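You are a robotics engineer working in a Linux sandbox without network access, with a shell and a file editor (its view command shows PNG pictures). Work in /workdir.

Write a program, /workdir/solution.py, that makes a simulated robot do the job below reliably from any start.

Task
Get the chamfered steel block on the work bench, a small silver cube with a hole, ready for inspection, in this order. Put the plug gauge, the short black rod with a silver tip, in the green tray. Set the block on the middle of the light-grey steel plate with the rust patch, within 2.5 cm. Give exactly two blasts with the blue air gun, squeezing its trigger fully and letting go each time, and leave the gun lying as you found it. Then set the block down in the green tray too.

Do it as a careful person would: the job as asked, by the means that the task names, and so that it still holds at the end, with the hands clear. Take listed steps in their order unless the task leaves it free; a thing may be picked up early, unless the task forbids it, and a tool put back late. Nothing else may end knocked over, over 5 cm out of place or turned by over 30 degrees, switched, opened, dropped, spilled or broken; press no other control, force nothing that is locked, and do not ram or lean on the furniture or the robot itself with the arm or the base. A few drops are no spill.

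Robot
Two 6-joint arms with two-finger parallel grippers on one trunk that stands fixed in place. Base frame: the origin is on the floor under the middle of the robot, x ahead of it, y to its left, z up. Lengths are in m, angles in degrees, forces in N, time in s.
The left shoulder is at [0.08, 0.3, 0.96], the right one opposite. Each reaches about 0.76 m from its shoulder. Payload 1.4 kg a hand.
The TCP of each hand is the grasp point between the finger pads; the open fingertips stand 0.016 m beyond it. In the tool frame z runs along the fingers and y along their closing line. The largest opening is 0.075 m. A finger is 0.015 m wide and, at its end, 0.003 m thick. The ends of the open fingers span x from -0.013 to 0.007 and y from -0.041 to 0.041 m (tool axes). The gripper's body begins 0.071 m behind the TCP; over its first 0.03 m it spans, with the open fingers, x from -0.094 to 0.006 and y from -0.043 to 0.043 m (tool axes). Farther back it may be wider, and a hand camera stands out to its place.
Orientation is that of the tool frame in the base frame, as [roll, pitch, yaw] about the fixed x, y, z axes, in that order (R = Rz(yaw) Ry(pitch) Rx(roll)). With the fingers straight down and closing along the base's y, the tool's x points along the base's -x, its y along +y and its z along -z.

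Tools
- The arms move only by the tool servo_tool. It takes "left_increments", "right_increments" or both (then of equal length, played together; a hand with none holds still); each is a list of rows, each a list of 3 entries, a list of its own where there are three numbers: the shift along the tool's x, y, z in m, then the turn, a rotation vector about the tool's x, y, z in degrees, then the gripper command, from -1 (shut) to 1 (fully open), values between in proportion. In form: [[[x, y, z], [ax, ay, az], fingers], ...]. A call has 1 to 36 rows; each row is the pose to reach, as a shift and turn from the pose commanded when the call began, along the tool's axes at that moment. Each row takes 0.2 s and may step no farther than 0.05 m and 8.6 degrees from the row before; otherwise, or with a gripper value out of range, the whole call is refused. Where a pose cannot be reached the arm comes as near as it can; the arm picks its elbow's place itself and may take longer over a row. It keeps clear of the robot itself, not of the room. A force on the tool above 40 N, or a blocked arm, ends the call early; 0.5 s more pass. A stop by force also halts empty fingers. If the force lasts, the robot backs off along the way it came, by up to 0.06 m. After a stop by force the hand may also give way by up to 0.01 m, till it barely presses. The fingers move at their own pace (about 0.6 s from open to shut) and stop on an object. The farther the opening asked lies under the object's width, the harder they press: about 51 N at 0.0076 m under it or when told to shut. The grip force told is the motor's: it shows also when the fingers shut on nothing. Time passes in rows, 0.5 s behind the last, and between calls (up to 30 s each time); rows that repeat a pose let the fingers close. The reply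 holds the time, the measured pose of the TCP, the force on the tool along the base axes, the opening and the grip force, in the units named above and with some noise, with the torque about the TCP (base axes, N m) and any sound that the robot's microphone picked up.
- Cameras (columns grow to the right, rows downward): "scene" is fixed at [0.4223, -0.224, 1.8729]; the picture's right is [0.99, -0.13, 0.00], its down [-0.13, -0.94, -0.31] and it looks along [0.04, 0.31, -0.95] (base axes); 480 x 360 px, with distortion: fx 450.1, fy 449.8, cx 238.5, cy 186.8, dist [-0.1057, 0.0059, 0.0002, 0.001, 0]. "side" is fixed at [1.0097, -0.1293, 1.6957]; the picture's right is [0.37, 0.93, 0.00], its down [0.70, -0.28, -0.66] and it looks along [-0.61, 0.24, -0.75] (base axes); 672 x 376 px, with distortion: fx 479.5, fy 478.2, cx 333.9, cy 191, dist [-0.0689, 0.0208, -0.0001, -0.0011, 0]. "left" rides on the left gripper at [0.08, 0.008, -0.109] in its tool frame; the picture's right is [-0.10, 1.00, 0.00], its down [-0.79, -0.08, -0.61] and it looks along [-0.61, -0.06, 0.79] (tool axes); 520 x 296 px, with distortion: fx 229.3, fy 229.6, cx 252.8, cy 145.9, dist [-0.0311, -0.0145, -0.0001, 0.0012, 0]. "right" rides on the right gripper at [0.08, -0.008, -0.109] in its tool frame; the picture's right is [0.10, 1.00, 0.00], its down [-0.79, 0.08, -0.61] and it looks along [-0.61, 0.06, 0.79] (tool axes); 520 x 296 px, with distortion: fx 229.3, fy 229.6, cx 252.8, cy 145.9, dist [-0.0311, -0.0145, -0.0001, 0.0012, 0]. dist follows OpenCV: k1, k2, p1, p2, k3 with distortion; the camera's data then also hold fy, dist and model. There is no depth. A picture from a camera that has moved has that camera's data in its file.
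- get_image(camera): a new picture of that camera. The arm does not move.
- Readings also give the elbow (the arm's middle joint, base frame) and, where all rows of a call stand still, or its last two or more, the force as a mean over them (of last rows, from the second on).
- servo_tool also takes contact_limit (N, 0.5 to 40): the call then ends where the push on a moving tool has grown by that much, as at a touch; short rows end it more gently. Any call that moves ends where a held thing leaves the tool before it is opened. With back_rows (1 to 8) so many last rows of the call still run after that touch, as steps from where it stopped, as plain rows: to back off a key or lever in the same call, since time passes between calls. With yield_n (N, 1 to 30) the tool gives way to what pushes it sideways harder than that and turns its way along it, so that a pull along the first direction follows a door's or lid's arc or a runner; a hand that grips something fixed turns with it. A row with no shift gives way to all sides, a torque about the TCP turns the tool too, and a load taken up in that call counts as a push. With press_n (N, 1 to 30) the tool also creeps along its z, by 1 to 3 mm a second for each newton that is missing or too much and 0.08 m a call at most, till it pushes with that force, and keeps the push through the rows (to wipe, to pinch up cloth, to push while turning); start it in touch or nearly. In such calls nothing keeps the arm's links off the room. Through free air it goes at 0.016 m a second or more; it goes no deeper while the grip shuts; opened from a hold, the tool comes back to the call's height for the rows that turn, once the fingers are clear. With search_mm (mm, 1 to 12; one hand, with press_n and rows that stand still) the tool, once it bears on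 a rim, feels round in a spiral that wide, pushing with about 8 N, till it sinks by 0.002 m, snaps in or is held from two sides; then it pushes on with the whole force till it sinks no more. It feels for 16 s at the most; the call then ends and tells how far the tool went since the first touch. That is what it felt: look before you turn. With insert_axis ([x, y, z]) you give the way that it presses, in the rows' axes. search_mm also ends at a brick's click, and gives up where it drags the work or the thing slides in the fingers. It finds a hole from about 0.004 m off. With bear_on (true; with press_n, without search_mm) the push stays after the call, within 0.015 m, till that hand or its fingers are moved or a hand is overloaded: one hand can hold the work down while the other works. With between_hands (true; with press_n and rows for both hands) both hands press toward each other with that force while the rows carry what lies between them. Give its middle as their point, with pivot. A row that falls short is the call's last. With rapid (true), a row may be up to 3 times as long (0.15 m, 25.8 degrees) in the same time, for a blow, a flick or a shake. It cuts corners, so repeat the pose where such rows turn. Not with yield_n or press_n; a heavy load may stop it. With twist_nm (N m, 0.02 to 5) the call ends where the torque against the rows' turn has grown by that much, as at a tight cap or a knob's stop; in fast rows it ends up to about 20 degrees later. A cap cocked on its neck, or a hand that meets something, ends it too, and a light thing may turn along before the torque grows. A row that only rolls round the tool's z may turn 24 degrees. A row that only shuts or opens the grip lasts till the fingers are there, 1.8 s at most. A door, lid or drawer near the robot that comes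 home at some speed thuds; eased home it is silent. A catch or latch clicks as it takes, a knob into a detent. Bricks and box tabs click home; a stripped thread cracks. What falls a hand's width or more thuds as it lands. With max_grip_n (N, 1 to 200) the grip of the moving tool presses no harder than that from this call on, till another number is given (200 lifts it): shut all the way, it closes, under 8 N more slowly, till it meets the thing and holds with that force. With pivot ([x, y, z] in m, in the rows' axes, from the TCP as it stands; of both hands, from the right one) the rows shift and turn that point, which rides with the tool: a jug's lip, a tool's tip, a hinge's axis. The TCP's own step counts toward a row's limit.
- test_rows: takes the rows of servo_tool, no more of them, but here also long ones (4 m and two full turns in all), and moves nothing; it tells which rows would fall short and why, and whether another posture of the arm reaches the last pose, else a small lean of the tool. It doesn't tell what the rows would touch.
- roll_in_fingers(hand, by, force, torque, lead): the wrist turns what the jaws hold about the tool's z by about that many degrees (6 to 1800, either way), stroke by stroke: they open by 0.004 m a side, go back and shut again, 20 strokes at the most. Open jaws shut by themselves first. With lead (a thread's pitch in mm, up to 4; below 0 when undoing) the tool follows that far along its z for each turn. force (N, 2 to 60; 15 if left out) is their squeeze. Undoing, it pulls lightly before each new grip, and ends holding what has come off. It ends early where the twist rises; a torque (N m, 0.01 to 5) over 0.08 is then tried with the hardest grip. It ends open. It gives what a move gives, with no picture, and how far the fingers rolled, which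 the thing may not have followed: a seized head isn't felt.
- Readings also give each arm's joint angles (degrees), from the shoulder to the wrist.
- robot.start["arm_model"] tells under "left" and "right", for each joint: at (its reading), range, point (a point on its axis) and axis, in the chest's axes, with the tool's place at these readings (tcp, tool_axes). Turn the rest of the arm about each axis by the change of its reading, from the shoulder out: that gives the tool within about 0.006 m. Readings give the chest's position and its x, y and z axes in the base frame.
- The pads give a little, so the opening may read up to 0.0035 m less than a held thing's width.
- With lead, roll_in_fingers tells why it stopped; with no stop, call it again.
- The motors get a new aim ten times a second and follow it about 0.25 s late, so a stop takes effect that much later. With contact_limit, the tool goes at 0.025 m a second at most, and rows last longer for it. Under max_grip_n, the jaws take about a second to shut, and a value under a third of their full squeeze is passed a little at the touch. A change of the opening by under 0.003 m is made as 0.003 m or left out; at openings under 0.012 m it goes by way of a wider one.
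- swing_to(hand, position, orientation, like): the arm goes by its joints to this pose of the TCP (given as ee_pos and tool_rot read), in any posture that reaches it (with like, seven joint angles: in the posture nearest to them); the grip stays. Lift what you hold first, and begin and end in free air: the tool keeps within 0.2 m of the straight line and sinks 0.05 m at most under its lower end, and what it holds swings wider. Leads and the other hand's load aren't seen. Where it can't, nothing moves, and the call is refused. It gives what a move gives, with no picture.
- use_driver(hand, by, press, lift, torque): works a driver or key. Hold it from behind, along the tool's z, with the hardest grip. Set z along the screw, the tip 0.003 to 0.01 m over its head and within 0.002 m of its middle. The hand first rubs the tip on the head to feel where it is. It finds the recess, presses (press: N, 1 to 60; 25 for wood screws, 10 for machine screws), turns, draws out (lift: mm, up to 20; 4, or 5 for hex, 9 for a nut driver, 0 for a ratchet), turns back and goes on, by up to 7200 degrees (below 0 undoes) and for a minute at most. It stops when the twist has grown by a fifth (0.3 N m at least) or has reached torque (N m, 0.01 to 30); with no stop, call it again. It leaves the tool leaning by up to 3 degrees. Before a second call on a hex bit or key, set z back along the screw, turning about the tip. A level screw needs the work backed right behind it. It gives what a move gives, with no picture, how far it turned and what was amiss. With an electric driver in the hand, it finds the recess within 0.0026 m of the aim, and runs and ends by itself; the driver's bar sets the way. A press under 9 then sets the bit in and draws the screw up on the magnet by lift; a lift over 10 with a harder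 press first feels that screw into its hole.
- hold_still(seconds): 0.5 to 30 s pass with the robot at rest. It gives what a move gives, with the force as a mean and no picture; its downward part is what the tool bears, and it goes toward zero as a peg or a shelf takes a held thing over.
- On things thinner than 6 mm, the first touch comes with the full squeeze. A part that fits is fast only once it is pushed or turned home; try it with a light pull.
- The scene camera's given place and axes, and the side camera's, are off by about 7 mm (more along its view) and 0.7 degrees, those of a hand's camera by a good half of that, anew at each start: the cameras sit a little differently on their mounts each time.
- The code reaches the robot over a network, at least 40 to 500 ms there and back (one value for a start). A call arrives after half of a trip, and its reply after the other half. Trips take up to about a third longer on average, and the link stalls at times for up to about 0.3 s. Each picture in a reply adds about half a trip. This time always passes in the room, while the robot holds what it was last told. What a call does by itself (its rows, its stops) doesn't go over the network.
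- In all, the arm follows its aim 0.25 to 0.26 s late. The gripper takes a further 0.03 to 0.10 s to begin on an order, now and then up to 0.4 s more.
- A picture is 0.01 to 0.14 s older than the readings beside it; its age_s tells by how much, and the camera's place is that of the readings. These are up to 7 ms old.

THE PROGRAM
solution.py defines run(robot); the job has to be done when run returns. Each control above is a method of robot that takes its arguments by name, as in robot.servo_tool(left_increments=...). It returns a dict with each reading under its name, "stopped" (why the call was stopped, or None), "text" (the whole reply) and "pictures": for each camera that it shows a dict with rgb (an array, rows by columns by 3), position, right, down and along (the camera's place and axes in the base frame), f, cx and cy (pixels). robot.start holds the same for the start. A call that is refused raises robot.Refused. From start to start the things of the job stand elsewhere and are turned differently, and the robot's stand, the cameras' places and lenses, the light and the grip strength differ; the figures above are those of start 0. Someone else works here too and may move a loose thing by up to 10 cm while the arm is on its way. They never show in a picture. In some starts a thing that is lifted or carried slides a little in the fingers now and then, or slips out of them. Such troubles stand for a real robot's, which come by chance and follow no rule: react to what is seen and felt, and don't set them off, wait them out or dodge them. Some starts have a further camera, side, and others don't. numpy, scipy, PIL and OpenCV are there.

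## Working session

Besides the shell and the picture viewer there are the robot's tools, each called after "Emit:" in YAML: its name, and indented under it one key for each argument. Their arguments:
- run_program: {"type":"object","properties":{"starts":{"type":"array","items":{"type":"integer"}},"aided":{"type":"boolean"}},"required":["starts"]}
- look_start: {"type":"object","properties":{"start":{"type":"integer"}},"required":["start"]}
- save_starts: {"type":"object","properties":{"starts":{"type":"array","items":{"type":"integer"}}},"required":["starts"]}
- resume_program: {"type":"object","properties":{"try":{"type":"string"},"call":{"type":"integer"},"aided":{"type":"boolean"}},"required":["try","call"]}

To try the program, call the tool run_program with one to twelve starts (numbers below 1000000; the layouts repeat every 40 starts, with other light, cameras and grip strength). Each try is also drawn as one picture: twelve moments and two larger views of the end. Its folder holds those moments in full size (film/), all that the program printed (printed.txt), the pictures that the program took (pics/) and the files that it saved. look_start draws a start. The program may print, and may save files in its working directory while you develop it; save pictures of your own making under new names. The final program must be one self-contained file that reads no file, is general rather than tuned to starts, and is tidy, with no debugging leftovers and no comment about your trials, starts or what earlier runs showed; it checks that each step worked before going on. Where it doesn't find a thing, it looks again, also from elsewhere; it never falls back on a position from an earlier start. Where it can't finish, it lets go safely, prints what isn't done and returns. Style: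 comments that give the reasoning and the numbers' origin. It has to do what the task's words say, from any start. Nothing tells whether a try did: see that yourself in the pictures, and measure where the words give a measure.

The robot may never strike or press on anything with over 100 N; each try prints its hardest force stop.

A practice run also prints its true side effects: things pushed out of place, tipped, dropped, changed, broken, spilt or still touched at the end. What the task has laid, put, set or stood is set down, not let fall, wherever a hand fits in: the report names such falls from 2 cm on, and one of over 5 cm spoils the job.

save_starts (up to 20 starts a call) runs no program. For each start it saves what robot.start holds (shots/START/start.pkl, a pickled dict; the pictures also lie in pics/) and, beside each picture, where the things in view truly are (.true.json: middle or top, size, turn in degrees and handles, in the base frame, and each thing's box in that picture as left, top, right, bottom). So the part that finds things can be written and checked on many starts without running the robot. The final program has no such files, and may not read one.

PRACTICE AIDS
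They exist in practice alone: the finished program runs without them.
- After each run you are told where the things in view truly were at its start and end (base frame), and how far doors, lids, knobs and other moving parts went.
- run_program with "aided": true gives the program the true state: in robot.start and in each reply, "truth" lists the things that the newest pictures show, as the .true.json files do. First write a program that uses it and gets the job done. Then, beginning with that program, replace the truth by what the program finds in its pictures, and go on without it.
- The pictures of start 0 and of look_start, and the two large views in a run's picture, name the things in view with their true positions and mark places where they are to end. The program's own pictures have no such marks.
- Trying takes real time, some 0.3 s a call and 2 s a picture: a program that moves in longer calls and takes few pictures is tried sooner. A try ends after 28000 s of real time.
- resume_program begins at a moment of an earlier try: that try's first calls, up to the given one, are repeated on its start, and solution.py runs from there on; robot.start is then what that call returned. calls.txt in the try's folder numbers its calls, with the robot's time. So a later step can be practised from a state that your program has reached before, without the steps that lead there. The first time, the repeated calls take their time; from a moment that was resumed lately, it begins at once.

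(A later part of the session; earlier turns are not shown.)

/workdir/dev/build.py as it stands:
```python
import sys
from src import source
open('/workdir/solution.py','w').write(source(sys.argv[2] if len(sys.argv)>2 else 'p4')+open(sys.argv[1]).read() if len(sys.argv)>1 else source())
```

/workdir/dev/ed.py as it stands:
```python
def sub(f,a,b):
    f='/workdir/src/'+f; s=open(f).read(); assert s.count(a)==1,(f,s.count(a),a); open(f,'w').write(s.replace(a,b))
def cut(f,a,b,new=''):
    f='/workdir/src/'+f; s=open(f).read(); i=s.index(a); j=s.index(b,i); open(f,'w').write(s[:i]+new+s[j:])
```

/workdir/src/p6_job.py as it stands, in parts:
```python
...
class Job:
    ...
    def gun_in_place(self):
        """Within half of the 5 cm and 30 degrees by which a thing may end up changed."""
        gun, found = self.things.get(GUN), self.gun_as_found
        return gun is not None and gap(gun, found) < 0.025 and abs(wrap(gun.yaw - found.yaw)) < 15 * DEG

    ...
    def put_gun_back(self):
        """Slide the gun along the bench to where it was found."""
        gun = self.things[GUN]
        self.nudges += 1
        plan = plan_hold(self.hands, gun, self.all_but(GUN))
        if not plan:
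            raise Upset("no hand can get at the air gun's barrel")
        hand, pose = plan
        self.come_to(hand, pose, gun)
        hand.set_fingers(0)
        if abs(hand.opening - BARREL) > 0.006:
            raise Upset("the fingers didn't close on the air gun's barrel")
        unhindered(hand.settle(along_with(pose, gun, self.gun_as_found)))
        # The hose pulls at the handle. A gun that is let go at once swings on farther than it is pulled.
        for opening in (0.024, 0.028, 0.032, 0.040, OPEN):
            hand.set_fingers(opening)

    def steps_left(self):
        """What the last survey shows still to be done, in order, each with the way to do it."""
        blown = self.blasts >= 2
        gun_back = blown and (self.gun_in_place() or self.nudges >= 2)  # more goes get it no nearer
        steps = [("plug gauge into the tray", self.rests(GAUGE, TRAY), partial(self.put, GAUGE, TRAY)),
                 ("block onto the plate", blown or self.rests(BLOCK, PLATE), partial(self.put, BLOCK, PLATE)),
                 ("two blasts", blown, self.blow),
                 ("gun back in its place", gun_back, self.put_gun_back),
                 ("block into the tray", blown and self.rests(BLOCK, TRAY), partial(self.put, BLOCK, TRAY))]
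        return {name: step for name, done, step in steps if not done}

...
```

Emit:
run_program:
  starts: [19,4,29,15]

```text
start 19: the program ran to its end; ended at 219 s after 154 calls; force stops 0; side effects: none; picture: runs/054_start19/film.png
truly, at the start (base frame, m): plug gauge middle [0.51, 0.0, 0.925], turned 180.0 degrees; green tray middle [0.508, 0.227, 0.914], turned -87.0 degrees; chamfered steel block middle [0.681, -0.146, 0.918], turned -91.0 degrees; steel plate middle [0.51, 0.0, 0.908], turned -90.0 degrees; blue air gun trigger middle [0.536, -0.18, 0.91], turned to -0.0 degrees (shut 0.0, open 14.0); green tray top [0.508, 0.227, 0.902], turned -88.0 degrees; steel slug middle [0.471, 0.48, 0.908], turned 180.0 degrees; steel slug middle [0.49, 0.461, 0.908], turned 180.0 degrees; air blow gun middle [0.503, -0.194, 0.911], turned -5.0 degrees; scrap tin middle [0.49, 0.48, 0.93], turned -180.0 degrees; steel slug middle [0.49, 0.499, 0.908], turned -180.0 degrees; steel slug middle [0.509, 0.48, 0.908], turned 180.0 degrees; wire brush middle [0.58, 0.66, 0.92], turned -100.0 degrees; vice jaw middle [0.738, 0.36, 0.943], slid to 0.0 (shut -0.03, open 0.052)
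truly, at the end (base frame, m): plug gauge middle [0.51, 0.0, 0.925], turned 180.0 degrees; green tray middle [0.508, 0.227, 0.914], turned -87.0 degrees; chamfered steel block middle [0.681, -0.146, 0.918], turned -91.0 degrees; steel plate middle [0.51, 0.0, 0.908], turned -90.0 degrees; blue air gun trigger middle [0.538, -0.188, 0.91], turned to -0.0 degrees (shut 0.0, open 14.0); green tray top [0.508, 0.227, 0.902], turned -88.0 degrees; steel slug middle [0.471, 0.48, 0.908], turned 180.0 degrees; scrap tin middle [0.49, 0.48, 0.93], turned -180.0 degrees; steel slug middle [0.49, 0.461, 0.908], turned 180.0 degrees; steel slug middle [0.49, 0.499, 0.908], turned -180.0 degrees; steel slug middle [0.509, 0.48, 0.908], turned 180.0 degrees; air blow gun middle [0.503, -0.195, 0.911], turned -17.0 degrees; wire brush middle [0.58, 0.66, 0.92], turned -100.0 degrees; vice jaw middle [0.738, 0.36, 0.943], slid to 0.0 (shut -0.03, open 0.052)
truly, parts that move: blue air gun trigger turns from 0 (shut) to 14 (open) degrees: -0 at the start, -0 to -0 on the way, -0 at the end; vice jaw slides from -30 (shut) to 52 (open) mm: 0 at the start, 0 to 0 on the way, 0 at the end
goal -18: off 0.0 deg [ 8. -2.] True
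goal 0: off -13.5 deg [ 7. -1.] True
goal -34: off 0.5 deg [ 8. -5.] True
goal 0: off -13.5 deg [ 3. -2.] True
goal 0: off -10.5 deg [-1. -2.] True

start 4: the program ran to its end; ended at 226 s after 154 calls; force stops 0; side effects: none; picture: runs/054_start4/film.png
truly, at the start (base frame, m): plug gauge middle [0.608, 0.099, 0.925], turned 135.0 degrees; green tray middle [0.793, 0.163, 0.914], turned 134.0 degrees; chamfered steel block middle [0.654, -0.132, 0.918], turned 149.0 degrees; steel plate middle [0.608, 0.099, 0.908], turned -135.0 degrees; blue air gun trigger middle [0.499, -0.046, 0.91], turned to -0.0 degrees (shut 0.0, open 14.0); green tray top [0.793, 0.163, 0.902], turned 133.0 degrees; air blow gun middle [0.465, -0.033, 0.911], turned -49.0 degrees
truly, at the end (base frame, m): plug gauge middle [0.608, 0.099, 0.925], turned 135.0 degrees; green tray middle [0.793, 0.163, 0.914], turned 134.0 degrees; chamfered steel block middle [0.654, -0.132, 0.918], turned 149.0 degrees; steel plate middle [0.608, 0.099, 0.908], turned -135.0 degrees; blue air gun trigger middle [0.497, -0.06, 0.91], turned to -0.0 degrees (shut 0.0, open 14.0); green tray top [0.793, 0.163, 0.902], turned 133.0 degrees; air blow gun middle [0.466, -0.041, 0.911], turned -60.0 degrees
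truly, parts that move: blue air gun trigger turns from 0 (shut) to 14 (open) degrees: -0 at the start, -0 to -0 on the way, -0 at the end
goal -18: off -2.0 deg [ 0. -1.] True
goal 0: off -14.0 deg [ 1. -7.] True
goal -34: off 0.0 deg [-0. -7.] True
goal 0: off -14.0 deg [-1. -6.] True
goal 0: off -11.0 deg [ 0. -7.] True

start 29: the program ran to its end; ended at 211 s after 151 calls; force stops 0; side effects: none; picture: runs/054_start29/film.png
truly, at the start (base frame, m): plug gauge middle [0.61, 0.0, 0.925], turned 180.0 degrees; green tray middle [0.647, 0.209, 0.914], turned -23.0 degrees; chamfered steel block middle [0.798, -0.074, 0.918], turned -151.0 degrees; steel plate middle [0.61, 0.0, 0.908], turned -90.0 degrees; blue air gun trigger middle [0.636, -0.18, 0.91], turned to -0.0 degrees (shut 0.0, open 14.0); green tray top [0.647, 0.209, 0.902], turned -24.0 degrees; steel slug middle [0.571, 0.48, 0.908], turned 180.0 degrees; steel slug middle [0.59, 0.461, 0.908], turned 180.0 degrees; air blow gun middle [0.603, -0.195, 0.911], turned -4.0 degrees; scrap tin middle [0.59, 0.48, 0.93], turned -180.0 degrees; steel slug middle [0.59, 0.499, 0.908], turned -180.0 degrees; steel slug middle [0.609, 0.48, 0.908], turned 180.0 degrees; wire brush middle [0.68, 0.66, 0.92], turned -100.0 degrees; vice jaw middle [0.838, 0.36, 0.943], slid to 0.0 (shut -0.03, open 0.052)
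truly, at the end (base frame, m): plug gauge middle [0.61, 0.0, 0.925], turned 180.0 degrees; green tray middle [0.647, 0.209, 0.914], turned -23.0 degrees; chamfered steel block middle [0.798, -0.074, 0.918], turned -151.0 degrees; steel plate middle [0.61, 0.0, 0.908], turned -90.0 degrees; blue air gun trigger middle [0.643, -0.193, 0.91], turned to -0.0 degrees (shut 0.0, open 14.0); green tray top [0.647, 0.209, 0.902], turned -24.0 degrees; steel slug middle [0.571, 0.48, 0.908], turned 180.0 degrees; scrap tin middle [0.59, 0.48, 0.93], turned -180.0 degrees; steel slug middle [0.59, 0.461, 0.908], turned 180.0 degrees; steel slug middle [0.59, 0.499, 0.908], turned -180.0 degrees; steel slug middle [0.609, 0.48, 0.908], turned 180.0 degrees; air blow gun middle [0.608, -0.2, 0.911], turned -16.0 degrees; wire brush middle [0.68, 0.66, 0.92], turned -100.0 degrees
truly, parts that move: blue air gun trigger turns from 0 (shut) to 14 (open) degrees: -0 at the start, -0 to -0 on the way, -0 at the end; vice jaw slides from -30 (shut) to 52 (open) mm: 0 at the start, 0 to 0 on the way, 0 at the end
goal -18: off -2.0 deg [ 2. -3.] True
goal 0: off -12.0 deg [ 2. -6.] True
goal -34: off 2.0 deg [ 1. -7.] True
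goal 0: off -17.0 deg [ 2. -6.] False
goal 0: off -12.5 deg [ 4. -6.] True

start 15: the program ran to its end; ended at 238 s after 155 calls; force stops 0; side effects: none; picture: runs/054_start15/film.png
truly, at the start (base frame, m): plug gauge middle [0.56, 0.1, 0.925], turned 180.0 degrees; green tray middle [0.641, 0.3, 0.914], turned 167.0 degrees; chamfered steel block middle [0.733, 0.08, 0.918], turned 147.0 degrees; steel plate middle [0.56, 0.1, 0.908], turned -90.0 degrees; blue air gun trigger middle [0.586, -0.08, 0.91], turned to -0.0 degrees (shut 0.0, open 14.0); green tray top [0.641, 0.3, 0.902], turned 166.0 degrees; air blow gun middle [0.553, -0.095, 0.911], turned -4.0 degrees; scrap tin middle [0.54, 0.58, 0.93], turned -180.0 degrees; vice jaw middle [0.788, 0.46, 0.943], slid to 0.0 (shut -0.03, open 0.052)
truly, at the end (base frame, m): plug gauge middle [0.56, 0.1, 0.925], turned 180.0 degrees; green tray middle [0.641, 0.3, 0.914], turned 167.0 degrees; chamfered steel block middle [0.733, 0.08, 0.918], turned 147.0 degrees; steel plate middle [0.56, 0.1, 0.908], turned -90.0 degrees; blue air gun trigger middle [0.59, -0.09, 0.91], turned to -0.0 degrees (shut 0.0, open 14.0); green tray top [0.641, 0.3, 0.902], turned 166.0 degrees; air blow gun middle [0.554, -0.097, 0.911], turned -16.0 degrees
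truly, parts that move: blue air gun trigger turns from 0 (shut) to 14 (open) degrees: -0 at the start, -0 to -0 on the way, -0 at the end; vice jaw slides from -30 (shut) to 52 (open) mm: 0 at the start, 0 to 0 on the way, 0 at the end
goal -18: off 0.0 deg [ 9. -5.] True
goal 0: off -12.0 deg [ 2. -3.] True
goal -34: off 2.0 deg [ 7. -8.] True
goal 0: off -16.0 deg [ 4. -4.] False
goal 0: off -9.5 deg [ 7. -4.] True
```

```bash
cd /workdir/dev; python3 - <<'E'
from ed import *
sub('p6_job.py','''        gun_back = blown and (self.gun_in_place() or self.nudges >= 2)  # more goes get it no nearer
''','''        gun_back = blown and (self.gun_in_place() or self.nudges >= 2)
''')
sub('p6_job.py','''        # The hose pulls at the handle. A gun that is let go at once swings on farther than it is pulled.
''','''        # The hose's pull takes about 10 degrees back. Let go at once, the gun would swing on farther.
''')
E
python3 build.py; cp ../solution.py final_v3.py; cp -r ../src src_bak9; python3 -m pyflakes ../solution.py 2>&1 | head; awk 'length>120' ../solution.py; grep -n "open(\|truth\|log" ../solution.py; wc -l ../solution.py; tail -75 ../solution.py
```

```text
python3.13: No module named pyflakes
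231:def log_colours(rgb, blur):
234:    return np.log(cv2.GaussianBlur(rgb.astype(np.float32), (0, 0), blur) + 12)
238:    red, green, blue = np.moveaxis(log_colours(rgb, blur), 2, 0)
280:        self.grey = np.log(self.rgb.astype(np.float32).mean(2) + 10)
329:        self.colours = log_colours(view.rgb, 0.8)
334:        self.colours[free] = log_colours(view.rgb, 0.8)[free]
339:        change = log_colours(view.rgb, 0.8) - self.colours
387:    or more (0.5 in the logarithm), while a hose or a vice's bar is much the same all along.
1633 ../solution.py
            hand.set_fingers(OPEN)
            if not squeezed or hand.opening < 0.06:
                raise Upset("the trigger didn't go all the way in and out")
        # The trigger's spring throws the handle against its finger, which would rub the gun round
        # on the way up. Half of the 22 mm that the fingers have to spare takes it clear.
        hand.settle(home.shifted(-0.010 * home.axes[:, 1]))

    def put_gun_back(self):
        """Slide the gun along the bench to where it was found."""
        gun = self.things[GUN]
        self.nudges += 1
        plan = plan_hold(self.hands, gun, self.all_but(GUN))
        if not plan:
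            raise Upset("no hand can get at the air gun's barrel")
        hand, pose = plan
        self.come_to(hand, pose, gun)
        hand.set_fingers(0)
        if abs(hand.opening - BARREL) > 0.006:
            raise Upset("the fingers didn't close on the air gun's barrel")
        unhindered(hand.settle(along_with(pose, gun, self.gun_as_found)))
        # The hose's pull takes about 10 degrees back. Let go at once, the gun would swing on farther.
        for opening in (0.024, 0.028, 0.032, 0.040, OPEN):
            hand.set_fingers(opening)

    def steps_left(self):
        """What the last survey shows still to be done, in order, each with the way to do it."""
        blown = self.blasts >= 2
        gun_back = blown and (self.gun_in_place() or self.nudges >= 2)
        steps = [("plug gauge into the tray", self.rests(GAUGE, TRAY), partial(self.put, GAUGE, TRAY)),
                 ("block onto the plate", blown or self.rests(BLOCK, PLATE), partial(self.put, BLOCK, PLATE)),
                 ("two blasts", blown, self.blow),
                 ("gun back in its place", gun_back, self.put_gun_back),
                 ("block into the tray", blown and self.rests(BLOCK, TRAY), partial(self.put, BLOCK, TRAY))]
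        return {name: step for name, done, step in steps if not done}

    def do(self):
        self.survey()
        self.gun_as_found = self.things[GUN]
        for hand in self.hands:
            self.calibrate(hand)
        for _ in range(26):  # two goes at putting the gun back, six at each of the other steps
            steps = list(self.steps_left().values())
            if not steps:
                return
            try:
                steps[0]()
            except (Upset, self.robot.Refused) as upset:
                print("Looking again:", upset)
                self.slipped |= any(hand.fingers == -1 for hand in self.hands)
            for hand in self.hands:
                self.withdraw(hand)
            self.survey()
        if self.steps_left():
            raise Unfinished("too many goes have failed")

    def stand_clear(self):
        for hand in self.hands:
            with suppress(self.robot.Refused):
                self.withdraw(hand)
                hand.park()


def run(robot):
    job = Job(robot)
    try:
        job.do()
    except (Unfinished, robot.Refused) as why:
        job.stand_clear()
        print(f"Stopped, because {why}. Not done: {', '.join(job.steps_left()) or 'the last check'}.")
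    else:
        print("Done: the plug gauge and the block are in the tray, and two blasts were given.")
        if not job.gun_in_place():
            print("Not done: the air gun couldn't be put back quite as it was found.")
        if job.things[BLOCK].tipped:
            print("Not done: the block has fallen on its side and couldn't be stood up again.")
```

Emit:
run_program:
  starts: [254,259]

```text
start 254: the program ran to its end; ended at 216 s after 175 calls; force stops 0; side effects: none; picture: runs/055_start254/film.png
truly, at the start (base frame, m): plug gauge middle [0.56, 0.0, 0.925], turned 180.0 degrees; green tray middle [0.558, 0.217, 0.914], turned -84.0 degrees; chamfered steel block middle [0.705, -0.117, 0.918], turned 29.0 degrees; steel plate middle [0.56, 0.0, 0.908], turned -90.0 degrees; blue air gun trigger middle [0.586, -0.18, 0.91], turned to -0.0 degrees (shut 0.0, open 14.0); green tray top [0.558, 0.217, 0.902], turned -85.0 degrees; air blow gun middle [0.553, -0.195, 0.911], turned -4.0 degrees; steel slug middle [0.521, 0.48, 0.908], turned 180.0 degrees; steel slug middle [0.54, 0.461, 0.908], turned 180.0 degrees; scrap tin middle [0.54, 0.48, 0.93], turned -180.0 degrees; steel slug middle [0.54, 0.499, 0.908], turned -180.0 degrees; steel slug middle [0.559, 0.48, 0.908], turned 180.0 degrees
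truly, at the end (base frame, m): plug gauge middle [0.584, 0.149, 0.912], turned 174.0 degrees; green tray middle [0.558, 0.217, 0.914], turned -84.0 degrees; chamfered steel block middle [0.562, 0.211, 0.922], turned 81.0 degrees; steel plate middle [0.56, 0.0, 0.908], turned -90.0 degrees; blue air gun trigger middle [0.588, -0.184, 0.91], turned to -0.0 degrees (shut 0.0, open 14.0); green tray top [0.558, 0.217, 0.902], turned -85.0 degrees; steel slug middle [0.521, 0.48, 0.908], turned 180.0 degrees; scrap tin middle [0.54, 0.48, 0.93], turned -180.0 degrees; steel slug middle [0.54, 0.461, 0.908], turned 180.0 degrees; steel slug middle [0.54, 0.499, 0.908], turned -180.0 degrees; steel slug middle [0.559, 0.48, 0.908], turned 180.0 degrees; air blow gun middle [0.553, -0.195, 0.911], turned -10.0 degrees; wire brush middle [0.63, 0.66, 0.92], turned -100.0 degrees
truly, parts that move: blue air gun trigger turns from 0 (shut) to 14 (open) degrees: -0 at the start, -0 to 14 on the way, -0 at the end; vice jaw slides from -30 (shut) to 52 (open) mm: 0 at the start, 0 to 0 on the way, 0 at the end; vice crank turns from 0 (shut) to 360 (open) degrees: 0 at the start, 0 to 0 on the way, 0 at the end
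Done: the plug gauge and the block are in the tray, and two blasts were given.

start 259: the program ran to its end; ended at 225 s after 172 calls; force stops 0; side effects: none; picture: runs/055_start259/film.png
truly, at the start (base frame, m): plug gauge middle [0.51, 0.0, 0.925], turned 180.0 degrees; green tray middle [0.508, 0.227, 0.914], turned -87.0 degrees; chamfered steel block middle [0.681, -0.146, 0.918], turned -91.0 degrees; steel plate middle [0.51, 0.0, 0.908], turned -90.0 degrees; blue air gun trigger middle [0.536, -0.18, 0.91], turned to -0.0 degrees (shut 0.0, open 14.0); green tray top [0.508, 0.227, 0.902], turned -88.0 degrees; steel slug middle [0.471, 0.48, 0.908], turned 180.0 degrees; steel slug middle [0.49, 0.461, 0.908], turned 180.0 degrees; air blow gun middle [0.503, -0.194, 0.911], turned -5.0 degrees; scrap tin middle [0.49, 0.48, 0.93], turned -180.0 degrees; steel slug middle [0.49, 0.499, 0.908], turned -180.0 degrees; steel slug middle [0.509, 0.48, 0.908], turned 180.0 degrees; wire brush middle [0.58, 0.66, 0.92], turned -100.0 degrees; vice jaw middle [0.738, 0.36, 0.943], slid to 0.0 (shut -0.03, open 0.052)
truly, at the end (base frame, m): plug gauge middle [0.528, 0.158, 0.912], turned 170.0 degrees; green tray middle [0.508, 0.227, 0.914], turned -87.0 degrees; chamfered steel block middle [0.514, 0.225, 0.922], turned -11.0 degrees; steel plate middle [0.51, 0.0, 0.908], turned -90.0 degrees; blue air gun trigger middle [0.537, -0.186, 0.91], turned to -0.0 degrees (shut 0.0, open 14.0); green tray top [0.508, 0.227, 0.902], turned -88.0 degrees; steel slug middle [0.471, 0.48, 0.908], turned 180.0 degrees; scrap tin middle [0.49, 0.48, 0.93], turned -180.0 degrees; steel slug middle [0.49, 0.461, 0.908], turned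 180.0 degrees; steel slug middle [0.509, 0.48, 0.908], turned 180.0 degrees; air blow gun middle [0.502, -0.197, 0.911], turned -11.0 degrees; wire brush middle [0.58, 0.66, 0.92], turned -100.0 degrees; vice jaw middle [0.738, 0.36, 0.943], slid to 0.0 (shut -0.03, open 0.052)
truly, parts that move: blue air gun trigger turns from 0 (shut) to 14 (open) degrees: -0 at the start, -0 to 14 on the way, -0 at the end; vice jaw slides from -30 (shut) to 52 (open) mm: 0 at the start, 0 to 0 on the way, 0 at the end; vice crank turns from 0 (shut) to 360 (open) degrees: 0 at the start, 0 to 0 on the way, 0 at the end
Done: the plug gauge and the block are in the tray, and two blasts were given.
```

Emit:
run_program:
  starts: [293,296,301,306,307,308,310,311,313,315,317,319]

```text
start 293: the program ran to its end; ended at 257 s after 163 calls; force stops 0; side effects: none; picture: runs/056_start293/film.png
truly, at the start (base frame, m): plug gauge middle [0.51, 0.0, 0.925], turned 180.0 degrees; green tray middle [0.554, 0.2, 0.914], turned -180.0 degrees; chamfered steel block middle [0.611, -0.121, 0.918], turned -59.0 degrees; steel plate middle [0.51, 0.0, 0.908], turned -90.0 degrees; blue air gun trigger middle [0.536, -0.18, 0.91], turned to -0.0 degrees (shut 0.0, open 14.0); green tray top [0.554, 0.2, 0.902], turned 179.0 degrees; steel slug middle [0.471, 0.48, 0.908], turned 180.0 degrees; steel slug middle [0.49, 0.461, 0.908], turned 180.0 degrees; air blow gun middle [0.503, -0.195, 0.911], turned -4.0 degrees; scrap tin middle [0.49, 0.48, 0.93], turned -180.0 degrees; steel slug middle [0.49, 0.499, 0.908], turned -180.0 degrees; steel slug middle [0.509, 0.48, 0.908], turned 180.0 degrees; wire brush middle [0.58, 0.66, 0.92], turned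 -100.0 degrees; vice jaw middle [0.738, 0.36, 0.943], slid to 0.0 (shut -0.03, open 0.052)
truly, at the end (base frame, m): plug gauge middle [0.603, 0.157, 0.912], turned 176.0 degrees; green tray middle [0.554, 0.2, 0.914], turned -180.0 degrees; chamfered steel block middle [0.499, 0.163, 0.922], turned -17.0 degrees; steel plate middle [0.51, 0.0, 0.908], turned -90.0 degrees; blue air gun trigger middle [0.535, -0.185, 0.91], turned to -0.0 degrees (shut 0.0, open 14.0); green tray top [0.554, 0.2, 0.902], turned 179.0 degrees; steel slug middle [0.471, 0.48, 0.908], turned 180.0 degrees; scrap tin middle [0.49, 0.48, 0.93], turned -180.0 degrees; steel slug middle [0.49, 0.461, 0.908], turned 180.0 degrees; steel slug middle [0.49, 0.499, 0.908], turned -180.0 degrees; steel slug middle [0.509, 0.48, 0.908], turned 180.0 degrees; air blow gun middle [0.501, -0.197, 0.911], turned -9.0 degrees; wire brush middle [0.58, 0.66, 0.92], turned -100.0 degrees; vice jaw middle [0.738, 0.36, 0.943], slid to 0.0 (shut -0.03, open 0.052)
truly, parts that move: blue air gun trigger turns from 0 (shut) to 14 (open) degrees: -0 at the start, -0 to 14 on the way, -0 at the end; vice jaw slides from -30 (shut) to 52 (open) mm: 0 at the start, 0 to 0 on the way, 0 at the end; vice crank turns from 0 (shut) to 360 (open) degrees: 0 at the start, 0 to 0 on the way, 0 at the end
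Done: the plug gauge and the block are in the tray, and two blasts were given.

start 296: the program ran to its end; ended at 439 s after 316 calls; force stops 0; side effects: none; picture: runs/056_start296/film.png
truly, at the start (base frame, m): plug gauge middle [0.51, 0.0, 0.925], turned 180.0 degrees; green tray middle [0.56, 0.175, 0.914], turned -180.0 degrees; chamfered steel block middle [0.529, -0.115, 0.918], turned -5.0 degrees; steel plate middle [0.51, 0.0, 0.908], turned -90.0 degrees; blue air gun trigger middle [0.536, -0.18, 0.91], turned to -0.0 degrees (shut 0.0, open 14.0); green tray top [0.56, 0.175, 0.902], turned 179.0 degrees; steel slug middle [0.471, 0.48, 0.908], turned 180.0 degrees; air blow gun middle [0.503, -0.195, 0.911], turned -4.0 degrees; scrap tin middle [0.49, 0.48, 0.93], turned -180.0 degrees; steel slug middle [0.49, 0.499, 0.908], turned -180.0 degrees; steel slug middle [0.509, 0.48, 0.908], turned 180.0 degrees; wire brush middle [0.58, 0.66, 0.92], turned -100.0 degrees; vice jaw middle [0.738, 0.36, 0.943], slid to 0.0 (shut -0.03, open 0.052)
truly, at the end (base frame, m): plug gauge middle [0.611, 0.133, 0.912], turned 172.0 degrees; green tray middle [0.56, 0.175, 0.914], turned -180.0 degrees; chamfered steel block middle [0.506, 0.14, 0.922], turned 69.0 degrees; steel plate middle [0.51, 0.0, 0.908], turned -90.0 degrees; blue air gun trigger middle [0.536, -0.185, 0.91], turned to -0.0 degrees (shut 0.0, open 14.0); green tray top [0.56, 0.175, 0.902], turned 179.0 degrees; steel slug middle [0.471, 0.48, 0.908], turned 180.0 degrees; scrap tin middle [0.49, 0.48, 0.93], turned -180.0 degrees; steel slug middle [0.49, 0.499, 0.908], turned -180.0 degrees; steel slug middle [0.509, 0.48, 0.908], turned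 180.0 degrees; air blow gun middle [0.501, -0.196, 0.911], turned -9.0 degrees; wire brush middle [0.58, 0.66, 0.92], turned -100.0 degrees; vice jaw middle [0.738, 0.36, 0.943], slid to 0.0 (shut -0.03, open 0.052)
truly, parts that move: blue air gun trigger turns from 0 (shut) to 14 (open) degrees: -0 at the start, -0 to 14 on the way, -0 at the end; vice jaw slides from -30 (shut) to 52 (open) mm: 0 at the start, 0 to 0 on the way, 0 at the end; vice crank turns from 0 (shut) to 360 (open) degrees: 0 at the start, 0 to 0 on the way, 0 at the end
Looking again: the plate isn't where it was
Looking again: the block isn't where it was
Looking again: stopped in row 1 (left hand): the held thing left the tool; the commanded pose is now the measured one
Done: the plug gauge and the block are in the tray, and two blasts were given.

start 301: the program ran to its end; ended at 267 s after 195 calls; force stops 0; side effects: none; picture: runs/056_start301/film.png
truly, at the start (base frame, m): plug gauge middle [0.56, 0.0, 0.925], turned 180.0 degrees; green tray middle [0.621, 0.182, 0.914], turned -178.0 degrees; chamfered steel block middle [0.708, -0.04, 0.918], turned 165.0 degrees; steel plate middle [0.56, 0.0, 0.908], turned -90.0 degrees; blue air gun trigger middle [0.586, -0.18, 0.91], turned to -0.0 degrees (shut 0.0, open 14.0); green tray top [0.621, 0.182, 0.902], turned -179.0 degrees; steel slug middle [0.54, 0.461, 0.908], turned 180.0 degrees; steel slug middle [0.521, 0.48, 0.908], turned 180.0 degrees; air blow gun middle [0.553, -0.195, 0.911], turned -4.0 degrees; scrap tin middle [0.54, 0.48, 0.93], turned -180.0 degrees; steel slug middle [0.559, 0.48, 0.908], turned 180.0 degrees; steel slug middle [0.54, 0.499, 0.908], turned -180.0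 degrees; vice jaw middle [0.788, 0.36, 0.943], slid to 0.0 (shut -0.03, open 0.052); wire brush middle [0.63, 0.66, 0.92], turned -100.0 degrees
truly, at the end (base frame, m): plug gauge middle [0.656, 0.157, 0.912], turned 157.0 degrees; green tray middle [0.621, 0.182, 0.914], turned -178.0 degrees; chamfered steel block middle [0.552, 0.143, 0.922], turned -86.0 degrees; steel plate middle [0.56, 0.0, 0.908], turned -90.0 degrees; blue air gun trigger middle [0.579, -0.176, 0.91], turned to -0.0 degrees (shut 0.0, open 14.0); green tray top [0.621, 0.182, 0.902], turned -179.0 degrees; steel slug middle [0.521, 0.48, 0.908], turned 180.0 degrees; scrap tin middle [0.54, 0.48, 0.93], turned -180.0 degrees; steel slug middle [0.54, 0.461, 0.908], turned 180.0 degrees; steel slug middle [0.54, 0.499, 0.908], turned -180.0 degrees; steel slug middle [0.559, 0.48, 0.908], turned 180.0 degrees; air blow gun middle [0.545, -0.187, 0.911], turned -9.0 degrees; wire brush middle [0.63, 0.66, 0.92], turned -100.0 degrees
truly, parts that move: blue air gun trigger turns from 0 (shut) to 14 (open) degrees: -0 at the start, -0 to 14 on the way, -0 at the end; vice jaw slides from -30 (shut) to 52 (open) mm: 0 at the start, 0 to 0 on the way, 0 at the end; vice crank turns from 0 (shut) to 360 (open) degrees: 0 at the start, 0 to 0 on the way, 0 at the end
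Looking again: the plug gauge isn't where it was
Done: the plug gauge and the block are in the tray, and two blasts were given.

start 306: the program ran to its end; ended at 242 s after 172 calls; force stops 0; side effects: none; picture: runs/056_start306/film.png
truly, at the start (base frame, m): plug gauge middle [0.51, -0.05, 0.925], turned 180.0 degrees; green tray middle [0.551, 0.146, 0.914], turned 1.0 degrees; chamfered steel block middle [0.671, -0.196, 0.918], turned 120.0 degrees; steel plate middle [0.51, -0.05, 0.908], turned -90.0 degrees; blue air gun trigger middle [0.547, -0.245, 0.91], turned to -0.0 degrees (shut 0.0, open 14.0); green tray top [0.551, 0.146, 0.902], turned 0.0 degrees; steel slug middle [0.471, 0.43, 0.908], turned 180.0 degrees; steel slug middle [0.49, 0.411, 0.908], turned 180.0 degrees; scrap tin middle [0.49, 0.43, 0.93], turned -180.0 degrees; steel slug middle [0.49, 0.449, 0.908], turned -180.0 degrees; steel slug middle [0.509, 0.43, 0.908], turned 180.0 degrees; air blow gun middle [0.511, -0.243, 0.911], turned -30.0 degrees; wire brush middle [0.58, 0.61, 0.92], turned -100.0 degrees; vice jaw middle [0.738, 0.31, 0.943], slid to 0.0 (shut -0.03, open 0.052)
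truly, at the end (base frame, m): plug gauge middle [0.595, 0.097, 0.912], turned 171.0 degrees; green tray middle [0.551, 0.146, 0.914], turned 1.0 degrees; chamfered steel block middle [0.494, 0.109, 0.922], turned 159.0 degrees; steel plate middle [0.51, -0.05, 0.908], turned -90.0 degrees; blue air gun trigger middle [0.544, -0.251, 0.91], turned to -0.0 degrees (shut 0.0, open 14.0); green tray top [0.551, 0.146, 0.902], turned 0.0 degrees; steel slug middle [0.471, 0.43, 0.908], turned 180.0 degrees; scrap tin middle [0.49, 0.43, 0.93], turned -180.0 degrees; steel slug middle [0.49, 0.411, 0.908], turned 180.0 degrees; steel slug middle [0.49, 0.449, 0.908], turned -180.0 degrees; steel slug middle [0.509, 0.43, 0.908], turned 180.0 degrees; air blow gun middle [0.508, -0.255, 0.911], turned -22.0 degrees; wire brush middle [0.58, 0.61, 0.92], turned -100.0 degrees; vice jaw middle [0.738, 0.31, 0.943], slid to 0.0 (shut -0.03, open 0.052)
truly, parts that move: blue air gun trigger turns from 0 (shut) to 14 (open) degrees: -0 at the start, -0 to 14 on the way, -0 at the end; vice jaw slides from -30 (shut) to 52 (open) mm: 0 at the start, 0 to 0 on the way, 0 at the end; vice crank turns from 0 (shut) to 360 (open) degrees: 0 at the start, 0 to 0 on the way, 0 at the end
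Done: the plug gauge and the block are in the tray, and two blasts were given.

start 307: the program ran to its end; ended at 258 s after 166 calls; force stops 0; side effects: none; picture: runs/056_start307/film.png
truly, at the start (base frame, m): plug gauge middle [0.61, 0.0, 0.925], turned 180.0 degrees; green tray middle [0.635, 0.184, 0.914], turned -174.0 degrees; chamfered steel block middle [0.615, -0.119, 0.918], turned -64.0 degrees; steel plate middle [0.61, 0.0, 0.908], turned -90.0 degrees; blue air gun trigger middle [0.636, -0.18, 0.91], turned to -0.0 degrees (shut 0.0, open 14.0); green tray top [0.635, 0.184, 0.902], turned -175.0 degrees; steel slug middle [0.571, 0.48, 0.908], turned 180.0 degrees; scrap tin middle [0.59, 0.48, 0.93], turned -180.0 degrees; air blow gun middle [0.603, -0.195, 0.911], turned -4.0 degrees; steel slug middle [0.59, 0.499, 0.908], turned -180.0 degrees; steel slug middle [0.609, 0.48, 0.908], turned 180.0 degrees; wire brush middle [0.68, 0.66, 0.92], turned -100.0 degrees; vice jaw middle [0.838, 0.36, 0.943], slid to 0.0 (shut -0.03, open 0.052)
truly, at the end (base frame, m): plug gauge middle [0.599, 0.137, 0.912], turned 175.0 degrees; green tray middle [0.635, 0.184, 0.914], turned -174.0 degrees; chamfered steel block middle [0.596, 0.199, 0.922], turned -7.0 degrees; steel plate middle [0.61, 0.0, 0.908], turned -90.0 degrees; blue air gun trigger middle [0.632, -0.186, 0.91], turned to -0.0 degrees (shut 0.0, open 14.0); green tray top [0.635, 0.184, 0.902], turned -175.0 degrees; steel slug middle [0.571, 0.48, 0.908], turned 180.0 degrees; scrap tin middle [0.59, 0.48, 0.93], turned -180.0 degrees; steel slug middle [0.59, 0.499, 0.908], turned -180.0 degrees; steel slug middle [0.609, 0.48, 0.908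], turned 180.0 degrees; air blow gun middle [0.599, -0.2, 0.911], turned -5.0 degrees; wire brush middle [0.68, 0.66, 0.92], turned -100.0 degrees
truly, parts that move: blue air gun trigger turns from 0 (shut) to 14 (open) degrees: -0 at the start, -0 to 14 on the way, -0 at the end; vice jaw slides from -30 (shut) to 52 (open) mm: 0 at the start, 0 to 0 on the way, 0 at the end; vice crank turns from 0 (shut) to 360 (open) degrees: 0 at the start, 0 to 0 on the way, 0 at the end
Done: the plug gauge and the block are in the tray, and two blasts were given.

start 308: the program ran to its end; ended at 265 s after 160 calls; force stops 0; side effects: none; picture: runs/056_start308/film.png
truly, at the start (base frame, m): plug gauge middle [0.51, -0.05, 0.925], turned 180.0 degrees; green tray middle [0.551, 0.125, 0.914], turned 4.0 degrees; chamfered steel block middle [0.627, -0.045, 0.918], turned 44.0 degrees; steel plate middle [0.51, -0.05, 0.908], turned -90.0 degrees; blue air gun trigger middle [0.536, -0.23, 0.91], turned to -0.0 degrees (shut 0.0, open 14.0); green tray top [0.551, 0.125, 0.902], turned 3.0 degrees; steel slug middle [0.471, 0.43, 0.908], turned 180.0 degrees; steel slug middle [0.49, 0.411, 0.908], turned 180.0 degrees; scrap tin middle [0.49, 0.43, 0.93], turned -180.0 degrees; steel slug middle [0.49, 0.449, 0.908], turned -180.0 degrees; steel slug middle [0.509, 0.43, 0.908], turned 180.0 degrees; air blow gun middle [0.503, -0.245, 0.911], turned -4.0 degrees; wire brush middle [0.58, 0.61, 0.92], turned -100.0 degrees; vice jaw middle [0.738, 0.31, 0.943], slid to 0.0 (shut -0.03, open 0.052)
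truly, at the end (base frame, m): plug gauge middle [0.601, 0.081, 0.912], turned 178.0 degrees; green tray middle [0.551, 0.125, 0.914], turned 4.0 degrees; chamfered steel block middle [0.493, 0.087, 0.922], turned 63.0 degrees; steel plate middle [0.51, -0.05, 0.908], turned -90.0 degrees; blue air gun trigger middle [0.527, -0.237, 0.91], turned to -0.0 degrees (shut 0.0, open 14.0); green tray top [0.551, 0.125, 0.902], turned 3.0 degrees; steel slug middle [0.471, 0.43, 0.908], turned 180.0 degrees; scrap tin middle [0.49, 0.43, 0.93], turned -180.0 degrees; steel slug middle [0.49, 0.411, 0.908], turned 180.0 degrees; steel slug middle [0.49, 0.449, 0.908], turned -180.0 degrees; steel slug middle [0.509, 0.43, 0.908], turned 180.0 degrees; air blow gun middle [0.494, -0.252, 0.911], turned -4.0 degrees; wire brush middle [0.58, 0.61, 0.92], turned -100.0 degrees; vice jaw middle [0.738, 0.31, 0.943], slid to 0.0 (shut -0.03, open 0.052)
truly, parts that move: blue air gun trigger turns from 0 (shut) to 14 (open) degrees: -0 at the start, -0 to 14 on the way, -0 at the end; vice jaw slides from -30 (shut) to 52 (open) mm: 0 at the start, 0 to 0 on the way, 0 at the end; vice crank turns from 0 (shut) to 360 (open) degrees: 0 at the start, 0 to 0 on the way, 0 at the end
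Done: the plug gauge and the block are in the tray, and two blasts were given.

start 310: the program ran to its end; ended at 334 s after 223 calls; force stops 0; side effects: none; picture: runs/056_start310/film.png
truly, at the start (base frame, m): plug gauge middle [0.56, 0.0, 0.925], turned 180.0 degrees; green tray middle [0.61, 0.175, 0.914], turned -180.0 degrees; chamfered steel block middle [0.766, -0.102, 0.918], turned -145.0 degrees; steel plate middle [0.56, 0.0, 0.908], turned -90.0 degrees; blue air gun trigger middle [0.586, -0.18, 0.91], turned to -0.0 degrees (shut 0.0, open 14.0); green tray top [0.61, 0.175, 0.902], turned 179.0 degrees; steel slug middle [0.521, 0.48, 0.908], turned 180.0 degrees; air blow gun middle [0.553, -0.195, 0.911], turned -4.0 degrees; scrap tin middle [0.54, 0.48, 0.93], turned -180.0 degrees; steel slug middle [0.559, 0.48, 0.908], turned 180.0 degrees; steel slug middle [0.54, 0.499, 0.908], turned -180.0 degrees; vice jaw middle [0.788, 0.36, 0.943], slid to 0.0 (shut -0.03, open 0.052); wire brush middle [0.63, 0.66, 0.92], turned -100.0 degrees
truly, at the end (base frame, m): plug gauge middle [0.658, 0.153, 0.912], turned 166.0 degrees; green tray middle [0.61, 0.175, 0.914], turned 180.0 degrees; chamfered steel block middle [0.556, 0.142, 0.922], turned -107.0 degrees; steel plate middle [0.56, 0.0, 0.908], turned -90.0 degrees; blue air gun trigger middle [0.579, -0.181, 0.91], turned to -0.0 degrees (shut 0.0, open 14.0); green tray top [0.61, 0.175, 0.902], turned 179.0 degrees; steel slug middle [0.521, 0.48, 0.908], turned 180.0 degrees; scrap tin middle [0.54, 0.48, 0.93], turned -180.0 degrees; steel slug middle [0.54, 0.499, 0.908], turned -180.0 degrees; steel slug middle [0.559, 0.48, 0.908], turned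 180.0 degrees; air blow gun middle [0.545, -0.194, 0.911], turned -6.0 degrees; wire brush middle [0.63, 0.66, 0.92], turned -100.0 degrees
truly, parts that move: blue air gun trigger turns from 0 (shut) to 14 (open) degrees: -0 at the start, -0 to 14 on the way, -0 at the end; vice jaw slides from -30 (shut) to 52 (open) mm: 0 at the start, 0 to 0 on the way, 0 at the end; vice crank turns from 0 (shut) to 360 (open) degrees: 0 at the start, 0 to 0 on the way, 0 at the end
Looking again: the block isn't where it was
Done: the plug gauge and the block are in the tray, and two blasts were given.

start 311: the program ran to its end; ended at 280 s after 174 calls; force stops 0; side effects: none; picture: runs/056_start311/film.png
truly, at the start (base frame, m): plug gauge middle [0.61, 0.0, 0.925], turned 180.0 degrees; green tray middle [0.636, 0.19, 0.914], turned 177.0 degrees; chamfered steel block middle [0.651, -0.123, 0.918], turned 166.0 degrees; steel plate middle [0.61, 0.0, 0.908], turned -90.0 degrees; blue air gun trigger middle [0.636, -0.18, 0.91], turned to -0.0 degrees (shut 0.0, open 14.0); green tray top [0.636, 0.19, 0.902], turned 176.0 degrees; steel slug middle [0.571, 0.48, 0.908], turned 180.0 degrees; steel slug middle [0.59, 0.461, 0.908], turned 180.0 degrees; scrap tin middle [0.59, 0.48, 0.93], turned -180.0 degrees; air blow gun middle [0.603, -0.195, 0.911], turned -4.0 degrees; steel slug middle [0.59, 0.499, 0.908], turned -180.0 degrees; steel slug middle [0.609, 0.48, 0.908], turned 180.0 degrees; wire brush middle [0.68, 0.66, 0.92], turned -100.0 degrees; vice jaw middle [0.838, 0.36, 0.943], slid to 0.0 (shut -0.03, open 0.052)
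truly, at the end (base frame, m): plug gauge middle [0.596, 0.15, 0.912], turned 172.0 degrees; green tray middle [0.636, 0.19, 0.914], turned 177.0 degrees; chamfered steel block middle [0.62, 0.218, 0.922], turned -99.0 degrees; steel plate middle [0.61, 0.0, 0.908], turned -90.0 degrees; blue air gun trigger middle [0.633, -0.187, 0.91], turned to -0.0 degrees (shut 0.0, open 14.0); green tray top [0.636, 0.19, 0.902], turned 176.0 degrees; steel slug middle [0.571, 0.48, 0.908], turned 180.0 degrees; scrap tin middle [0.59, 0.48, 0.93], turned -180.0 degrees; steel slug middle [0.59, 0.461, 0.908], turned 180.0 degrees; steel slug middle [0.59, 0.499, 0.908], turned -180.0 degrees; steel slug middle [0.609, 0.48, 0.908], turned 180.0 degrees; air blow gun middle [0.599, -0.2, 0.911], turned -8.0 degrees; wire brush middle [0.68, 0.66, 0.92], turned -100.0 degrees
truly, parts that move: blue air gun trigger turns from 0 (shut) to 14 (open) degrees: -0 at the start, -0 to 14 on the way, -0 at the end; vice jaw slides from -30 (shut) to 52 (open) mm: 0 at the start, 0 to 0 on the way, 0 at the end; vice crank turns from 0 (shut) to 360 (open) degrees: 0 at the start, 0 to 0 on the way, 0 at the end
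Done: the plug gauge and the block are in the tray, and two blasts were given.

start 313: the program ran to its end; ended at 256 s after 172 calls; force stops 0; side effects: none; picture: runs/056_start313/film.png
truly, at the start (base frame, m): plug gauge middle [0.51, -0.05, 0.925], turned 180.0 degrees; green tray middle [0.557, 0.155, 0.914], turned -3.0 degrees; chamfered steel block middle [0.677, -0.096, 0.918], turned -170.0 degrees; steel plate middle [0.51, -0.05, 0.908], turned -90.0 degrees; blue air gun trigger middle [0.536, -0.23, 0.91], turned to -0.0 degrees (shut 0.0, open 14.0); green tray top [0.557, 0.155, 0.902], turned -4.0 degrees; scrap tin middle [0.49, 0.43, 0.93], turned -180.0 degrees; steel slug middle [0.49, 0.449, 0.908], turned -180.0 degrees; air blow gun middle [0.503, -0.245, 0.911], turned -4.0 degrees; steel slug middle [0.509, 0.43, 0.908], turned 180.0 degrees; wire brush middle [0.58, 0.61, 0.92], turned -100.0 degrees; vice jaw middle [0.738, 0.31, 0.943], slid to 0.0 (shut -0.03, open 0.052)
truly, at the end (base frame, m): plug gauge middle [0.603, 0.11, 0.912], turned 170.0 degrees; green tray middle [0.557, 0.155, 0.914], turned -3.0 degrees; chamfered steel block middle [0.499, 0.121, 0.922], turned -112.0 degrees; steel plate middle [0.51, -0.05, 0.908], turned -90.0 degrees; blue air gun trigger middle [0.534, -0.239, 0.91], turned to -0.0 degrees (shut 0.0, open 14.0); green tray top [0.557, 0.155, 0.902], turned -4.0 degrees; scrap tin middle [0.49, 0.43, 0.93], turned -180.0 degrees; steel slug middle [0.49, 0.449, 0.908], turned -180.0 degrees; steel slug middle [0.509, 0.43, 0.908], turned 180.0 degrees; air blow gun middle [0.501, -0.254, 0.911], turned -3.0 degrees; wire brush middle [0.58, 0.61, 0.92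], turned -100.0 degrees; vice jaw middle [0.738, 0.31, 0.943], slid to 0.0 (shut -0.03, open 0.052)
truly, parts that move: blue air gun trigger turns from 0 (shut) to 14 (open) degrees: -0 at the start, -0 to 14 on the way, -0 at the end; vice jaw slides from -30 (shut) to 52 (open) mm: 0 at the start, 0 to 0 on the way, 0 at the end; vice crank turns from 0 (shut) to 360 (open) degrees: 0 at the start, 0 to 0 on the way, 0 at the end
Done: the plug gauge and the block are in the tray, and two blasts were given.

start 315: the program ran to its end; ended at 244 s after 168 calls; force stops 0; side effects: none; picture: runs/056_start315/film.png
truly, at the start (base frame, m): plug gauge middle [0.56, -0.05, 0.925], turned 180.0 degrees; green tray middle [0.6, 0.152, 0.914], turned -16.0 degrees; chamfered steel block middle [0.702, -0.126, 0.918], turned 4.0 degrees; steel plate middle [0.56, -0.05, 0.908], turned -90.0 degrees; blue air gun trigger middle [0.586, -0.23, 0.91], turned to -0.0 degrees (shut 0.0, open 14.0); green tray top [0.6, 0.152, 0.902], turned -17.0 degrees; steel slug middle [0.521, 0.43, 0.908], turned 180.0 degrees; steel slug middle [0.54, 0.411, 0.908], turned 180.0 degrees; scrap tin middle [0.54, 0.43, 0.93], turned -180.0 degrees; steel slug middle [0.54, 0.449, 0.908], turned -180.0 degrees; steel slug middle [0.559, 0.43, 0.908], turned 180.0 degrees; air blow gun middle [0.553, -0.245, 0.911], turned -4.0 degrees; wire brush middle [0.63, 0.61, 0.92], turned -100.0 degrees; vice jaw middle [0.788, 0.31, 0.943], slid to 0.0 (shut -0.03, open 0.052)
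truly, at the end (base frame, m): plug gauge middle [0.545, 0.114, 0.912], turned 158.0 degrees; green tray middle [0.6, 0.152, 0.914], turned -16.0 degrees; chamfered steel block middle [0.649, 0.1, 0.922], turned 71.0 degrees; steel plate middle [0.56, -0.05, 0.908], turned -90.0 degrees; blue air gun trigger middle [0.583, -0.235, 0.91], turned to -0.0 degrees (shut 0.0, open 14.0); green tray top [0.6, 0.152, 0.902], turned -17.0 degrees; steel slug middle [0.521, 0.43, 0.908], turned 180.0 degrees; scrap tin middle [0.54, 0.43, 0.93], turned -180.0 degrees; steel slug middle [0.54, 0.411, 0.908], turned 180.0 degrees; steel slug middle [0.54, 0.449, 0.908], turned -180.0 degrees; steel slug middle [0.559, 0.43, 0.908], turned 180.0 degrees; air blow gun middle [0.549, -0.246, 0.911], turned -10.0 degrees; wire brush middle [0.63, 0.61, 0.92], turned -100.0 degrees
truly, parts that move: blue air gun trigger turns from 0 (shut) to 14 (open) degrees: -0 at the start, -0 to 14 on the way, -0 at the end; vice jaw slides from -30 (shut) to 52 (open) mm: 0 at the start, 0 to 0 on the way, 0 at the end; vice crank turns from 0 (shut) to 360 (open) degrees: 0 at the start, 0 to 0 on the way, 0 at the end
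Done: the plug gauge and the block are in the tray, and two blasts were given.

start 317: the program ran to its end; ended at 245 s after 186 calls; force stops 0; side effects: none; picture: runs/056_start317/film.png
truly, at the start (base frame, m): plug gauge middle [0.56, 0.1, 0.925], turned 180.0 degrees; green tray middle [0.606, 0.279, 0.914], turned -7.0 degrees; chamfered steel block middle [0.718, 0.108, 0.918], turned -173.0 degrees; steel plate middle [0.56, 0.1, 0.908], turned -90.0 degrees; blue air gun trigger middle [0.586, -0.08, 0.91], turned to -0.0 degrees (shut 0.0, open 14.0); green tray top [0.606, 0.279, 0.902], turned -8.0 degrees; air blow gun middle [0.553, -0.095, 0.911], turned -4.0 degrees; steel slug middle [0.54, 0.561, 0.908], turned 180.0 degrees; steel slug middle [0.521, 0.58, 0.908], turned 180.0 degrees; scrap tin middle [0.54, 0.58, 0.93], turned -180.0 degrees; steel slug middle [0.559, 0.58, 0.908], turned 180.0 degrees; steel slug middle [0.54, 0.599, 0.908], turned -180.0 degrees
truly, at the end (base frame, m): plug gauge middle [0.646, 0.233, 0.912], turned 173.0 degrees; green tray middle [0.606, 0.279, 0.914], turned -7.0 degrees; chamfered steel block middle [0.549, 0.251, 0.922], turned 173.0 degrees; steel plate middle [0.56, 0.1, 0.908], turned -90.0 degrees; blue air gun trigger middle [0.583, -0.087, 0.91], turned to -0.0 degrees (shut 0.0, open 14.0); green tray top [0.606, 0.279, 0.902], turned -8.0 degrees; steel slug middle [0.521, 0.58, 0.908], turned 180.0 degrees; steel slug middle [0.54, 0.561, 0.908], turned 180.0 degrees; scrap tin middle [0.54, 0.58, 0.93], turned -180.0 degrees; steel slug middle [0.54, 0.599, 0.908], turned -180.0 degrees; steel slug middle [0.559, 0.58, 0.908], turned 180.0 degrees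; air blow gun middle [0.549, -0.099, 0.911], turned -9.0 degrees
truly, parts that move: blue air gun trigger turns from 0 (shut) to 14 (open) degrees: -0 at the start, -0 to 14 on the way, -0 at the end; vice jaw slides from -30 (shut) to 52 (open) mm: 0 at the start, 0 to 0 on the way, 0 at the end; vice crank turns from 0 (shut) to 360 (open) degrees: 0 at the start, 0 to 0 on the way, 0 at the end
Done: the plug gauge and the block are in the tray, and two blasts were given.

start 319: the program ran to its end; ended at 210 s after 163 calls; force stops 0; side effects: none; picture: runs/056_start319/film.png
truly, at the start (base frame, m): plug gauge middle [0.56, 0.05, 0.925], turned 180.0 degrees; green tray middle [0.61, 0.225, 0.914], turned -180.0 degrees; chamfered steel block middle [0.693, 0.009, 0.918], turned 133.0 degrees; steel plate middle [0.56, 0.05, 0.908], turned -90.0 degrees; blue air gun trigger middle [0.586, -0.13, 0.91], turned to -0.0 degrees (shut 0.0, open 14.0); green tray top [0.61, 0.225, 0.902], turned 179.0 degrees; air blow gun middle [0.553, -0.145, 0.911], turned -4.0 degrees; steel slug middle [0.54, 0.511, 0.908], turned 180.0 degrees; steel slug middle [0.521, 0.53, 0.908], turned 180.0 degrees; scrap tin middle [0.54, 0.53, 0.93], turned -180.0 degrees; steel slug middle [0.559, 0.53, 0.908], turned 180.0 degrees; steel slug middle [0.54, 0.549, 0.908], turned -180.0 degrees; vice jaw middle [0.788, 0.41, 0.943], slid to 0.0 (shut -0.03, open 0.052); wire brush middle [0.63, 0.71, 0.92], turned -100.0 degrees
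truly, at the end (base frame, m): plug gauge middle [0.644, 0.187, 0.912], turned 168.0 degrees; green tray middle [0.61, 0.225, 0.914], turned 180.0 degrees; chamfered steel block middle [0.542, 0.189, 0.922], turned 177.0 degrees; steel plate middle [0.56, 0.05, 0.908], turned -90.0 degrees; blue air gun trigger middle [0.582, -0.14, 0.91], turned to -0.0 degrees (shut 0.0, open 14.0); green tray top [0.61, 0.225, 0.902], turned 179.0 degrees; steel slug middle [0.521, 0.53, 0.908], turned 180.0 degrees; steel slug middle [0.54, 0.511, 0.908], turned 180.0 degrees; scrap tin middle [0.54, 0.53, 0.93], turned -180.0 degrees; steel slug middle [0.54, 0.549, 0.908], turned -180.0 degrees; steel slug middle [0.559, 0.53, 0.908], turned 180.0 degrees; air blow gun middle [0.549, -0.155, 0.911], turned -4.0 degrees; wire brush middle [0.63, 0.71, 0.92], turned -100.0 degrees
truly, parts that move: blue air gun trigger turns from 0 (shut) to 14 (open) degrees: -0 at the start, -0 to 14 on the way, -0 at the end; vice jaw slides from -30 (shut) to 52 (open) mm: 0 at the start, 0 to 0 on the way, 0 at the end; vice crank turns from 0 (shut) to 360 (open) degrees: 0 at the start, 0 to 0 on the way, 0 at the end
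Done: the plug gauge and the block are in the tray, and two blasts were given.
```

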